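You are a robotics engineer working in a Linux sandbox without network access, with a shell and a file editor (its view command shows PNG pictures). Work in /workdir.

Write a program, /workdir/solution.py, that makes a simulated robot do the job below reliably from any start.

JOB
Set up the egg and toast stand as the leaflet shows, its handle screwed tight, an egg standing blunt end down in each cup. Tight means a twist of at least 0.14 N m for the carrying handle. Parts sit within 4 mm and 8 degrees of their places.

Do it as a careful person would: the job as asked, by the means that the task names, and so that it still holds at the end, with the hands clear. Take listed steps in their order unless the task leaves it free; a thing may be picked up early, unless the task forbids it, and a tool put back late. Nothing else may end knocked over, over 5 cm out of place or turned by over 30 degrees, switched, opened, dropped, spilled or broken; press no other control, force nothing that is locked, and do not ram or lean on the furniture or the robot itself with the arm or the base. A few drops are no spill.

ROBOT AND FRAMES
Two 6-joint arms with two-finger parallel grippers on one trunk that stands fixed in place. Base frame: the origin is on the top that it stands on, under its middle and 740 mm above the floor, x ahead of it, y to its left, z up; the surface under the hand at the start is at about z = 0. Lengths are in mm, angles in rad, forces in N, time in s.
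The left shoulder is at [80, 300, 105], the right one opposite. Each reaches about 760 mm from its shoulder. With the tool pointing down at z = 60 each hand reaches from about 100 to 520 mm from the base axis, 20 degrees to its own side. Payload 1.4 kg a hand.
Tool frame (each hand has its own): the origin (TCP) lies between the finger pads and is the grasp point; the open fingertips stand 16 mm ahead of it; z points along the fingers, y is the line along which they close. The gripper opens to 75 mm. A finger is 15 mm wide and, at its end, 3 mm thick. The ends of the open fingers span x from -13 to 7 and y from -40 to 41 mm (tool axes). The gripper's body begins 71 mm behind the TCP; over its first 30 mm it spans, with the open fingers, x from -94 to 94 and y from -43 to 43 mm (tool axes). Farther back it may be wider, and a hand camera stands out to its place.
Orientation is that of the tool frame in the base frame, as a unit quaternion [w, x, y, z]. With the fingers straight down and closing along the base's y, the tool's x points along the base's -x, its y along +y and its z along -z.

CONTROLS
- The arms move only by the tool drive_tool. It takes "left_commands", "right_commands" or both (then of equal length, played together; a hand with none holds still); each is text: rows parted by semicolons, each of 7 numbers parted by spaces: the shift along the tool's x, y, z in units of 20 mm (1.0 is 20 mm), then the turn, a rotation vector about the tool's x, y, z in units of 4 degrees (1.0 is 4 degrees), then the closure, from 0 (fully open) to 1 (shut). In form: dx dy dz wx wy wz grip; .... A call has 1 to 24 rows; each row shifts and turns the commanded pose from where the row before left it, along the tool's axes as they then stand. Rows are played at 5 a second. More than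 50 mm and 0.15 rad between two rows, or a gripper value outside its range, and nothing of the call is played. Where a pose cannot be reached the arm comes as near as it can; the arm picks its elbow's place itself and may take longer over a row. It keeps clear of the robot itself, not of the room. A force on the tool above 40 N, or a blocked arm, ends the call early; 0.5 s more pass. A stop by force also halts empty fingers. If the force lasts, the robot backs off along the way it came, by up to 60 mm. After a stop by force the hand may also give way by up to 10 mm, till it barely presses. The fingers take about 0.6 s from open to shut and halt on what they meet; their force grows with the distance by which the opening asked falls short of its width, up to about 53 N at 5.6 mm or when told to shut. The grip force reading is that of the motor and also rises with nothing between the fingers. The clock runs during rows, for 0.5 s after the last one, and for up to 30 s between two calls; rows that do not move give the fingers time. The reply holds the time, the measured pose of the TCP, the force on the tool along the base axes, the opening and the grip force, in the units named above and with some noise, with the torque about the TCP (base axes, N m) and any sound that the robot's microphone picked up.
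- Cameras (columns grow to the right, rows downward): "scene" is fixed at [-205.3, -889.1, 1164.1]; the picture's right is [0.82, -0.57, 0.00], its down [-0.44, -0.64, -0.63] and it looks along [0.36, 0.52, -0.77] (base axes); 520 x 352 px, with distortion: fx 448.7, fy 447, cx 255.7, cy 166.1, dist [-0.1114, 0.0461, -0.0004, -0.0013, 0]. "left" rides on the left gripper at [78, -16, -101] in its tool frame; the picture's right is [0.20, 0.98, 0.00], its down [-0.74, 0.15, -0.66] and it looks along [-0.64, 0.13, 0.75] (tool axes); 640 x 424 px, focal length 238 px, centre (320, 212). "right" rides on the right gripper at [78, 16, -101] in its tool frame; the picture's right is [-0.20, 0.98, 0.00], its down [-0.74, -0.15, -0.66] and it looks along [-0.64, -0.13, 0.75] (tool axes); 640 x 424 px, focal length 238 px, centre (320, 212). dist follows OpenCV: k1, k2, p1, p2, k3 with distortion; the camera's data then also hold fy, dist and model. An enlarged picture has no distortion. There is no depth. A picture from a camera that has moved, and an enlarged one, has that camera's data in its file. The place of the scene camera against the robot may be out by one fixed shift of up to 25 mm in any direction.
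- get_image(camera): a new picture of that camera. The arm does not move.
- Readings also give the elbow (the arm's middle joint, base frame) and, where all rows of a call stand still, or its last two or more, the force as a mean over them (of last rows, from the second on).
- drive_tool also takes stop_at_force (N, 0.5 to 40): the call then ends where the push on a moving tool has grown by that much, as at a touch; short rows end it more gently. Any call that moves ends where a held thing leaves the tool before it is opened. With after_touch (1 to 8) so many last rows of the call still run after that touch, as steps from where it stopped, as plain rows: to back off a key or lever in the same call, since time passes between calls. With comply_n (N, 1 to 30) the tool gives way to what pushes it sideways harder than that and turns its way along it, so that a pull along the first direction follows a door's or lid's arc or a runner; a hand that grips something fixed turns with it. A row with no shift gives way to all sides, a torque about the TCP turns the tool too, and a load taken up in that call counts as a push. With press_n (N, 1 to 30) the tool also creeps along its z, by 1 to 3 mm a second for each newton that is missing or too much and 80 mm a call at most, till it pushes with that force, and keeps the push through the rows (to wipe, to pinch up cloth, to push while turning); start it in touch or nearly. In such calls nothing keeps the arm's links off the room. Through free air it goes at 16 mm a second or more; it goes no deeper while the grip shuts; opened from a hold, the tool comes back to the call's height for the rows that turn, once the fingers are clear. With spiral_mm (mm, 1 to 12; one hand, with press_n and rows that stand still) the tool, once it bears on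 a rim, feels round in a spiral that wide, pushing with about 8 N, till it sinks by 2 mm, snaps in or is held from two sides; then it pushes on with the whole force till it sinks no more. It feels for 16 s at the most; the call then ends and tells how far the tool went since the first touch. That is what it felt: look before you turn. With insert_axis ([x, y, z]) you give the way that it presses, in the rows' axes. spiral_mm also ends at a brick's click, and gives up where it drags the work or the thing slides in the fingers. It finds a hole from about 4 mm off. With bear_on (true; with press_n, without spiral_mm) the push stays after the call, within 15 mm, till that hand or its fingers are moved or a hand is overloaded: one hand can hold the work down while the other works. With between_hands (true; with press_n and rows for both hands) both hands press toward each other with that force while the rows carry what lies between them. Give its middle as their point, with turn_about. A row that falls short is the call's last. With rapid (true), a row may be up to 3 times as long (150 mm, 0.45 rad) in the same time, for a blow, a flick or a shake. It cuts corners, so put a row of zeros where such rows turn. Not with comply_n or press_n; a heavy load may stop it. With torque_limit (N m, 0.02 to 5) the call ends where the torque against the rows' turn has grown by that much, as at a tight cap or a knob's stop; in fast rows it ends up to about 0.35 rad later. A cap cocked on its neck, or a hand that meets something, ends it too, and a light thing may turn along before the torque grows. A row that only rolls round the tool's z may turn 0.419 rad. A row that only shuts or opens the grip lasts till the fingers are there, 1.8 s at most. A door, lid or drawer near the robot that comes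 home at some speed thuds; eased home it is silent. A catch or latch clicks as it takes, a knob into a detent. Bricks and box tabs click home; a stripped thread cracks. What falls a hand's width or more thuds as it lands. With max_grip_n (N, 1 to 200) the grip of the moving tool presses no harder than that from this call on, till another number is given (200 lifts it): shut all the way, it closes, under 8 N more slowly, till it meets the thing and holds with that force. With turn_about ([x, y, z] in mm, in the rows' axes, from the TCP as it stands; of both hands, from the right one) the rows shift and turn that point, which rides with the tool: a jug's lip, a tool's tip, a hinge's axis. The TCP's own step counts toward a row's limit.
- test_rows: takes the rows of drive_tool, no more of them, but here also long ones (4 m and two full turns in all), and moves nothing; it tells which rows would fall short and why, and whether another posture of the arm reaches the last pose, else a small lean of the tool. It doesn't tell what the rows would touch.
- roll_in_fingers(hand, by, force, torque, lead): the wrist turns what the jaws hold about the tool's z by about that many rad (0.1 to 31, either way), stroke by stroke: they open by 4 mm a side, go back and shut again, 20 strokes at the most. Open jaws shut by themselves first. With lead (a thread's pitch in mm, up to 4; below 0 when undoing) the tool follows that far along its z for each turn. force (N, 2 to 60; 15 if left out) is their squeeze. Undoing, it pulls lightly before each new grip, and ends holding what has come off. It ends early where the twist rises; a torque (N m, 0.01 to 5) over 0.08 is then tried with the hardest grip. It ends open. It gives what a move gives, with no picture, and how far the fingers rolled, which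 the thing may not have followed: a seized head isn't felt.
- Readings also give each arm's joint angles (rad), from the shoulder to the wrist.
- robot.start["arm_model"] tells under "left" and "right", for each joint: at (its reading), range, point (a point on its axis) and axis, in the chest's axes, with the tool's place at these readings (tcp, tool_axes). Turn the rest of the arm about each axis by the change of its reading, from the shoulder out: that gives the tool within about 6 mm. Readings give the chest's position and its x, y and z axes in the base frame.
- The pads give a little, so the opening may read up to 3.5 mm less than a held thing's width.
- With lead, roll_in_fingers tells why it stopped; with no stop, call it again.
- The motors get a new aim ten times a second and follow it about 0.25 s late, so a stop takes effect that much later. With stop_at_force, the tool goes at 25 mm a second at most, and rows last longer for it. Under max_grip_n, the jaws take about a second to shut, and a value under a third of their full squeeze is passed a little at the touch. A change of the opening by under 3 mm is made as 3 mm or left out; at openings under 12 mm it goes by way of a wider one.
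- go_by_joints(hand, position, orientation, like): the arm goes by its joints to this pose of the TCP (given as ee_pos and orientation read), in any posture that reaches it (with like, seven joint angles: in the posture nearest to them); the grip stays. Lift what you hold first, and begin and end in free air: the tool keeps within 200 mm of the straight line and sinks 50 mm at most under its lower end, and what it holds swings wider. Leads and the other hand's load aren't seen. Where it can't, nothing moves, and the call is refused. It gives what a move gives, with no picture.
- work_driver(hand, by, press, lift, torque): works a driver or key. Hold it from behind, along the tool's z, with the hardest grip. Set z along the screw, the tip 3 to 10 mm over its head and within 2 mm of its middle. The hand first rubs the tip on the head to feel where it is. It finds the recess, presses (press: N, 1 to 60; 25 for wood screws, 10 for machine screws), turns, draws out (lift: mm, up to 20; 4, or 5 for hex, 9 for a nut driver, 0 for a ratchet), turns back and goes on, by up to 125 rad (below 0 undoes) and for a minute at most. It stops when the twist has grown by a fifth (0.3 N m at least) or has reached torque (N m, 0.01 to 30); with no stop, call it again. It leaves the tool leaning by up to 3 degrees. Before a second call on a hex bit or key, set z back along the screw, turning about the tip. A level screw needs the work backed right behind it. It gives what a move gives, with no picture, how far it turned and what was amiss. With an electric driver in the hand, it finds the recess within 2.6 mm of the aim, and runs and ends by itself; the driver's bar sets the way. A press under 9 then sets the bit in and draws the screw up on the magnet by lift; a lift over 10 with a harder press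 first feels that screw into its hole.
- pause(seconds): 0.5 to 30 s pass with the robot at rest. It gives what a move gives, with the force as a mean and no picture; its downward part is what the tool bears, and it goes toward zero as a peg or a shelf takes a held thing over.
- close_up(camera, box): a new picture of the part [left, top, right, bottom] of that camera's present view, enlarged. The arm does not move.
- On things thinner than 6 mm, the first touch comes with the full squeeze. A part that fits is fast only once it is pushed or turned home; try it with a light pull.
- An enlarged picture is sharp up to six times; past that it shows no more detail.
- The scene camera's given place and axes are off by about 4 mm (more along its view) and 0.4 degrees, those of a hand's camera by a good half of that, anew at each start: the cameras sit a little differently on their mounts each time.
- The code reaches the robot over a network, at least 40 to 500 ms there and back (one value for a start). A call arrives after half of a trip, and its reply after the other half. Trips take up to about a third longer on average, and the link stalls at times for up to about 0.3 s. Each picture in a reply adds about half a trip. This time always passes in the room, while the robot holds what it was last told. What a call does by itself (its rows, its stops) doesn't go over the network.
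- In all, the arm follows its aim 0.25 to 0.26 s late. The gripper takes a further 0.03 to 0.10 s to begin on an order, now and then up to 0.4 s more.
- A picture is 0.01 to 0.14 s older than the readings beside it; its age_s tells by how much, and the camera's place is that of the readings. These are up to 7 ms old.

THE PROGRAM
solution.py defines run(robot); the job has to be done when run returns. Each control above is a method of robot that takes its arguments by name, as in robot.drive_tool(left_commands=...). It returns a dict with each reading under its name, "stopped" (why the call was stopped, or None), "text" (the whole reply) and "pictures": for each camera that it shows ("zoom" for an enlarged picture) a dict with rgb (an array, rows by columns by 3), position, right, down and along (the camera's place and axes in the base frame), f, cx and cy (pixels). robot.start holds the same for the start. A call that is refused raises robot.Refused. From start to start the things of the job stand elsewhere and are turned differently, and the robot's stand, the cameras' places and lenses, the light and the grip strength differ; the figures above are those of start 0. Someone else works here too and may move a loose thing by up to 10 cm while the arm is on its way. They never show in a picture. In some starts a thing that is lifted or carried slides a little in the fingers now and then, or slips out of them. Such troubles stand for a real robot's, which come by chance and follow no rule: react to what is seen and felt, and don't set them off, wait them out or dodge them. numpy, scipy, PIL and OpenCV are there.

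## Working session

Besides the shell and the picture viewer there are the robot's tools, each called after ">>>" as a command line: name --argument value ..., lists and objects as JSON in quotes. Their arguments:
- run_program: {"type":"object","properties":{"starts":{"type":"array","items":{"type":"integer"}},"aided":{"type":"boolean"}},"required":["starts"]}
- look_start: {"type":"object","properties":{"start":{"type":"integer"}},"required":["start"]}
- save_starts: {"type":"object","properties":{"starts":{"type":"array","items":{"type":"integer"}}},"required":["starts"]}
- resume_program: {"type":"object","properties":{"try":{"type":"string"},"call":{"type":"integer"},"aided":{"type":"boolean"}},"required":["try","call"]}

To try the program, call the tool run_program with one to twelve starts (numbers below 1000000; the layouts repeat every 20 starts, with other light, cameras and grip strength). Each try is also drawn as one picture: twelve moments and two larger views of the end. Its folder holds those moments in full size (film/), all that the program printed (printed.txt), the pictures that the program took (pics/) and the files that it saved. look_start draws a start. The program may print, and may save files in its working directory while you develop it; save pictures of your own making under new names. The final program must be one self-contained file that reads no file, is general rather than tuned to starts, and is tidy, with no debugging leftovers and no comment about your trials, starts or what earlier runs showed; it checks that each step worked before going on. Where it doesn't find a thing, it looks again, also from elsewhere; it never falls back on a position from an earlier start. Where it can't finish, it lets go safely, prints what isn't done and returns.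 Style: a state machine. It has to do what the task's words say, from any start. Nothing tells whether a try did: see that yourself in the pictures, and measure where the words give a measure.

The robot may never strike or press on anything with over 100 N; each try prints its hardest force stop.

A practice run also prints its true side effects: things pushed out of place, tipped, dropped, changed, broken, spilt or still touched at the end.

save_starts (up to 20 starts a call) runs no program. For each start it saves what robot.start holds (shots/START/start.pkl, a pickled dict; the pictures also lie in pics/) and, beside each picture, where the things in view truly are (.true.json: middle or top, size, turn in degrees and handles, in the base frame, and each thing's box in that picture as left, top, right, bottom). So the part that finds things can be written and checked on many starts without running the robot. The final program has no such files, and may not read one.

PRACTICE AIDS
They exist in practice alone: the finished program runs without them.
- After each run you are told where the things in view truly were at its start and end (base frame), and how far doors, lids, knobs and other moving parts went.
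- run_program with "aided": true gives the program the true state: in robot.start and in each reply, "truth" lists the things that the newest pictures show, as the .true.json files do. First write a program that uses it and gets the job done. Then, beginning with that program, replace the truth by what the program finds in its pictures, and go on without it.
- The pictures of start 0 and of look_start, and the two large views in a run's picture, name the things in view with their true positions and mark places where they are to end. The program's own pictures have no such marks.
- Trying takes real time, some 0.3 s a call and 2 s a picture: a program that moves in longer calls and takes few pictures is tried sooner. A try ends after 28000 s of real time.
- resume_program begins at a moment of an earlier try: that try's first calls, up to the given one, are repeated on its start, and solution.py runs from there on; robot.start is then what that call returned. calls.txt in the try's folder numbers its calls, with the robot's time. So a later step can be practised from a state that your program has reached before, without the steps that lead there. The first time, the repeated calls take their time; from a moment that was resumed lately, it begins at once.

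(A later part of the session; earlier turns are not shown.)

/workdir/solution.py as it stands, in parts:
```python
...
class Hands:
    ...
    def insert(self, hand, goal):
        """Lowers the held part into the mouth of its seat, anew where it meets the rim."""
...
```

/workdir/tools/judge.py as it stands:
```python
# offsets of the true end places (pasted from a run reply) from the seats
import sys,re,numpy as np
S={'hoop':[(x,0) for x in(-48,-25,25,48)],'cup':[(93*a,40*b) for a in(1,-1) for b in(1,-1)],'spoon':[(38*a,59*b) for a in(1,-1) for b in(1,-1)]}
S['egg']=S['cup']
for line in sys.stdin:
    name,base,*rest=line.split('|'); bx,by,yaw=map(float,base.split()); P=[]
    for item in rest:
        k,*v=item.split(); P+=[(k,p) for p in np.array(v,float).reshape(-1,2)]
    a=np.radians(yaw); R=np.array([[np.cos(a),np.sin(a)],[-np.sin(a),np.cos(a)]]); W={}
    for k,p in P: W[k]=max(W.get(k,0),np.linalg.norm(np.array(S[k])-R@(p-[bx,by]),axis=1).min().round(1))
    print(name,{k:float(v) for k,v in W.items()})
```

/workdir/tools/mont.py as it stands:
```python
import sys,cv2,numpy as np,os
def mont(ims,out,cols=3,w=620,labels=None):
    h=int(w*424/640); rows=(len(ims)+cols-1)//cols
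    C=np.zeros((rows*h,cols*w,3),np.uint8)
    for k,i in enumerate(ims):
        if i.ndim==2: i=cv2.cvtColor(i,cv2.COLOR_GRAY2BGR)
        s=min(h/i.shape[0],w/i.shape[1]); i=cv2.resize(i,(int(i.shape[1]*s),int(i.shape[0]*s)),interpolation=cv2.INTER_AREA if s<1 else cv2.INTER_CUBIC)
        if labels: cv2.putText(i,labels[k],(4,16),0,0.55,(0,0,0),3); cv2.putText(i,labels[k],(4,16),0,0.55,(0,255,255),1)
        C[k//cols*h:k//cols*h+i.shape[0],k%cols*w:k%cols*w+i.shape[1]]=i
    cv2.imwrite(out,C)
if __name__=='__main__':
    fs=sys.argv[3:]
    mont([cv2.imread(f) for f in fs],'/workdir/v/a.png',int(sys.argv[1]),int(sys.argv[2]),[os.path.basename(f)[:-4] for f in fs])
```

```bash
cd /workdir; python3 tools/judge.py <<'E'
328|356 -228 -9|hoop 401 -235 309 -220 329 -223 384 -232|cup 442 -282 271 -174 454 -203 258 -253|egg 271 -174 454 -203 258 -253 442 -282|spoon 310 -280 328 -164 385 -292
329|279 -283 -92|hoop 280 -261 278 -331 279 -237 278 -311|cup 321 -192 241 -190 316 -377 236 -374|egg 321 -191 241 -189 236 -374 316 -377|spoon 219 -320 221 -244 337 -322
330|302 -200 -163|hoop 326 -192 346 -188 257 -213 279 -207|cup 402 -212 380 -135 202 -189 225 -264|egg 225 -265 402 -212 203 -189 380 -135|spoon 283 -267 249 -155 356 -246
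331|304 -223 -3|hoop 256 -219 351 -225 276 -220 328 -225|cup 209 -257 398 -188 393 -268 213 -178|egg 399 -188 213 -177 209 -257 394 -268|spoon 263 -280 269 -161 338 -284
332|361 -252 177|hoop 314 -250 409 -255 337 -251 386 -254|cup 455 -217 452 -297 270 -208 266 -288|egg 266 -288 453 -297 270 -208 455 -217|spoon 320 -309 326 -191 397 -313
333|332 -233 -14|hoop 286 -221 378 -243 308 -226 359 -239|cup 431 -215 412 -293 252 -172 232 -250|egg 251 -172 413 -294 232 -250 431 -215|spoon 281 -282 309 -166 355 -299
334|297 -233 -105|hoop 303 -209 285 -279 309 -187 292 -254|cup 234 -312 282 -133 359 -154 310 -333|egg 310 -333 359 -154 234 -312 283 -133|spoon 230 -255 250 -181 344 -285
335|312 -170 -155|hoop 334 -159 354 -151 266 -190 286 -181|cup 211 -173 412 -167 379 -94 244 -245|egg 211 -173 413 -166 244 -245 379 -94|spoon 302 -239 252 -133 371 -208
340|367 -199 175|hoop 321 -196 416 -203 340 -198 392 -201|cup 463 -167 456 -247 277 -152 271 -231|egg 277 -152 463 -167 271 -231 457 -247|spoon 324 -255 334 -137 399 -261
344|338 -147 5|hoop 365 -144 386 -142 293 -150 313 -149|cup 434 -178 242 -115 427 -100 249 -195|egg 434 -178 427 -100 249 -195 243 -115|spoon 305 -209 295 -92 380 -202
E
python3 - <<'E'
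import glob,cv2,sys
sys.path.insert(0,'tools')
from mont import mont
for name,ss in (('a',[328,329,330,331,332]),('b',[333,334,335,340,344])):
    ims=[];lab=[]
    for s in ss:
        fs=sorted(glob.glob(f'runs/035_start{s}/pics/*.png'),key=lambda f:int(f.split('/')[-1].split('_')[0]))[-4:]
        for f in (fs[0],fs[2],fs[3]):
            ims.append(cv2.imread(f)); lab.append(f'{s} '+f.split('/')[-1][:-4])
    mont(ims,f'v/{name}.png',3,520,lab)
E
md5sum solution.py runs/035_start344/solution.py; head -40 solution.py
```

```text
328 {'hoop': 3.3, 'cup': 0.6, 'egg': 0.6, 'spoon': 0.8}
329 {'hoop': 3.0, 'cup': 1.8, 'egg': 1.3, 'spoon': 1.1}
330 {'hoop': 2.8, 'cup': 1.5, 'egg': 1.6, 'spoon': 0.8}
331 {'hoop': 3.5, 'cup': 1.8, 'egg': 1.2, 'spoon': 1.1}
332 {'hoop': 1.1, 'cup': 1.0, 'egg': 1.2, 'spoon': 1.1}
333 {'hoop': 2.7, 'cup': 1.9, 'egg': 1.9, 'spoon': 1.0}
334 {'hoop': 3.5, 'cup': 1.6, 'egg': 1.6, 'spoon': 0.6}
335 {'hoop': 3.4, 'cup': 1.2, 'egg': 1.0, 'spoon': 0.7}
340 {'hoop': 2.4, 'cup': 1.3, 'egg': 1.3, 'spoon': 0.7}
344 {'hoop': 3.1, 'cup': 1.0, 'egg': 1.2, 'spoon': 1.1}
3554786912831e85df8122b79a4c9f60  solution.py
3554786912831e85df8122b79a4c9f60  runs/035_start344/solution.py
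"""Sets up the egg and toast stand in the leaflet's order: handle, hoops, salt pot, cups, eggs, spoons.

Lengths are in mm and angles in rad. Poses are 4x4 matrices in the robot's base frame.
"""
import copy
import math
from contextlib import suppress
from dataclasses import dataclass, field, replace
from itertools import product

import cv2
import numpy as np
from scipy import ndimage
from scipy.spatial import ConvexHull, KDTree
from scipy.spatial.transform import Rotation

# ---------------------------------------------------------------- poses

DEG = math.pi / 180
X, Y, Z = np.eye(3)


def unit(v):
    return v / np.maximum(np.linalg.norm(v, axis=-1, keepdims=True), 1e-9)


def length(v):
    return np.linalg.norm(v, axis=-1)


def wrap(angle, period=2 * math.pi):
    return (angle + period / 2) % period - period / 2


def shift(p):
    p = np.asarray(p, float)
    T = np.tile(np.eye(4), p.shape[:-1] + (1, 1))
    T[..., :3, 3] = p
    return T
```

View /workdir/v/a.png

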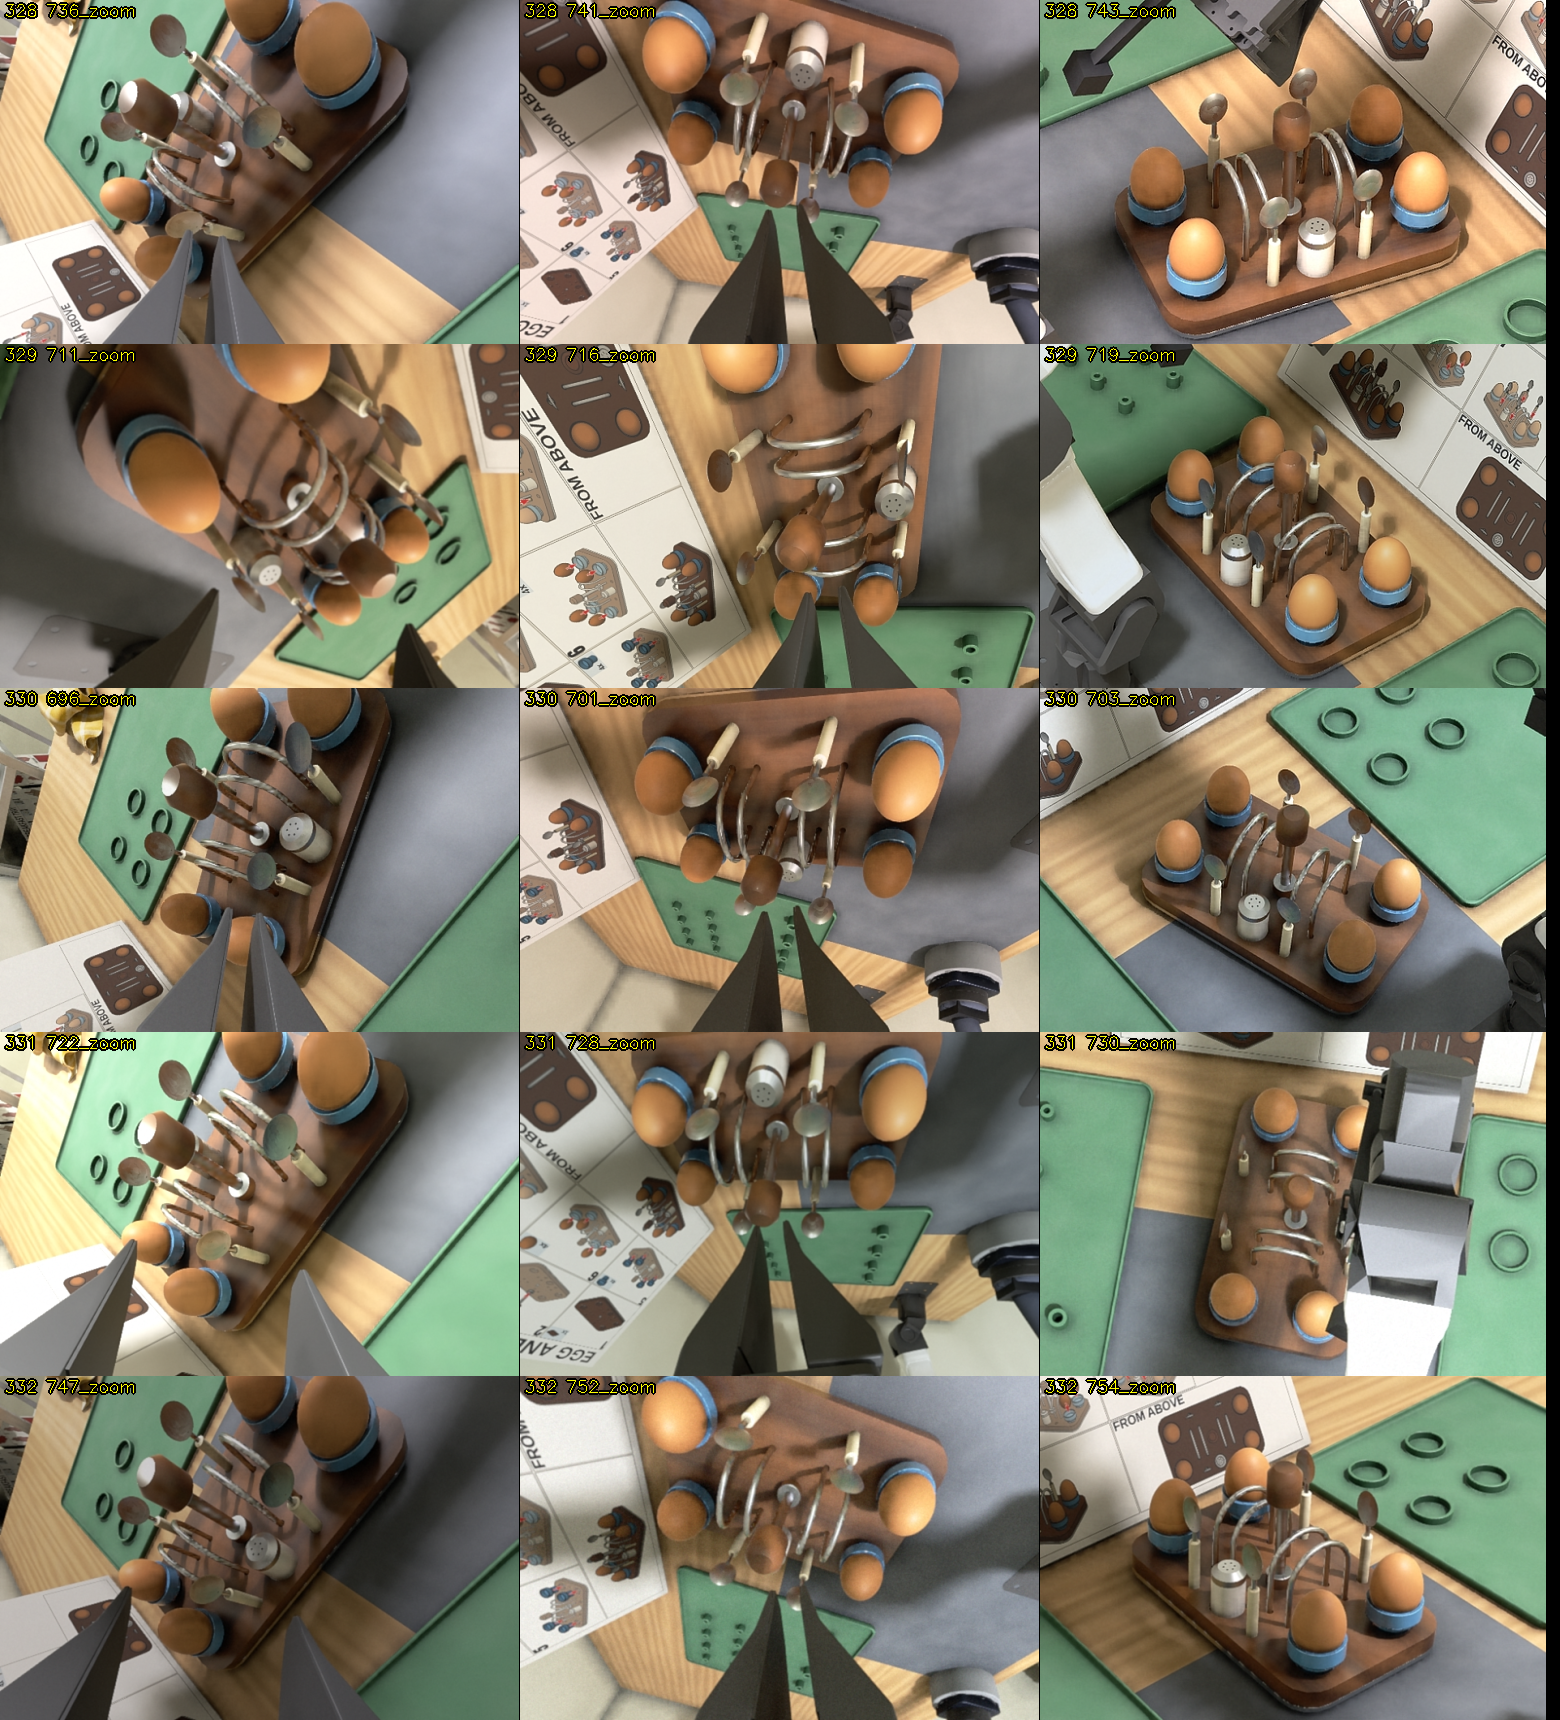

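View /workdir/v/b.png

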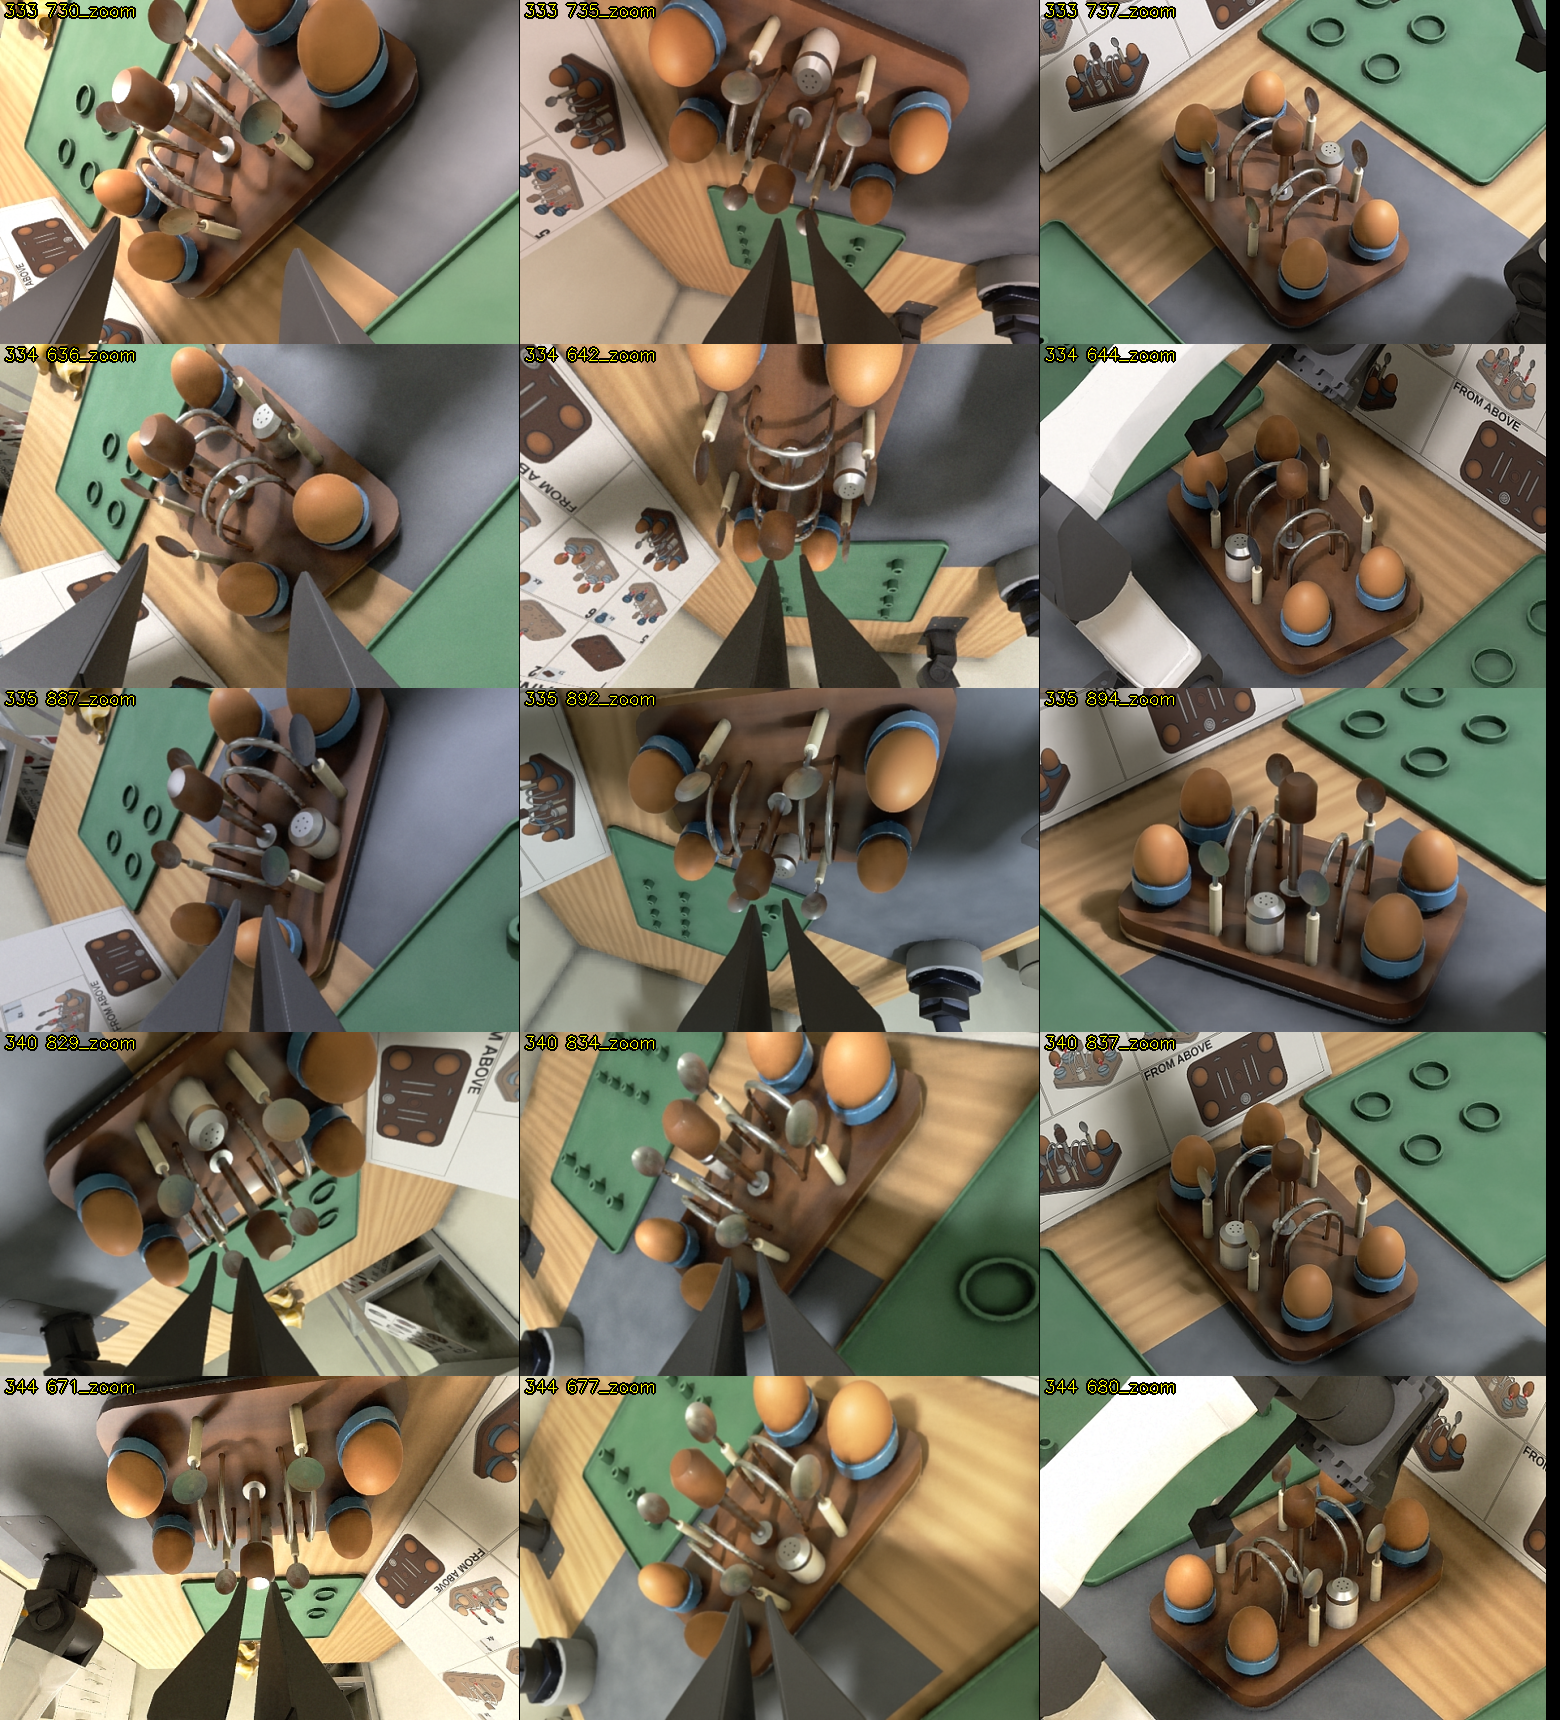

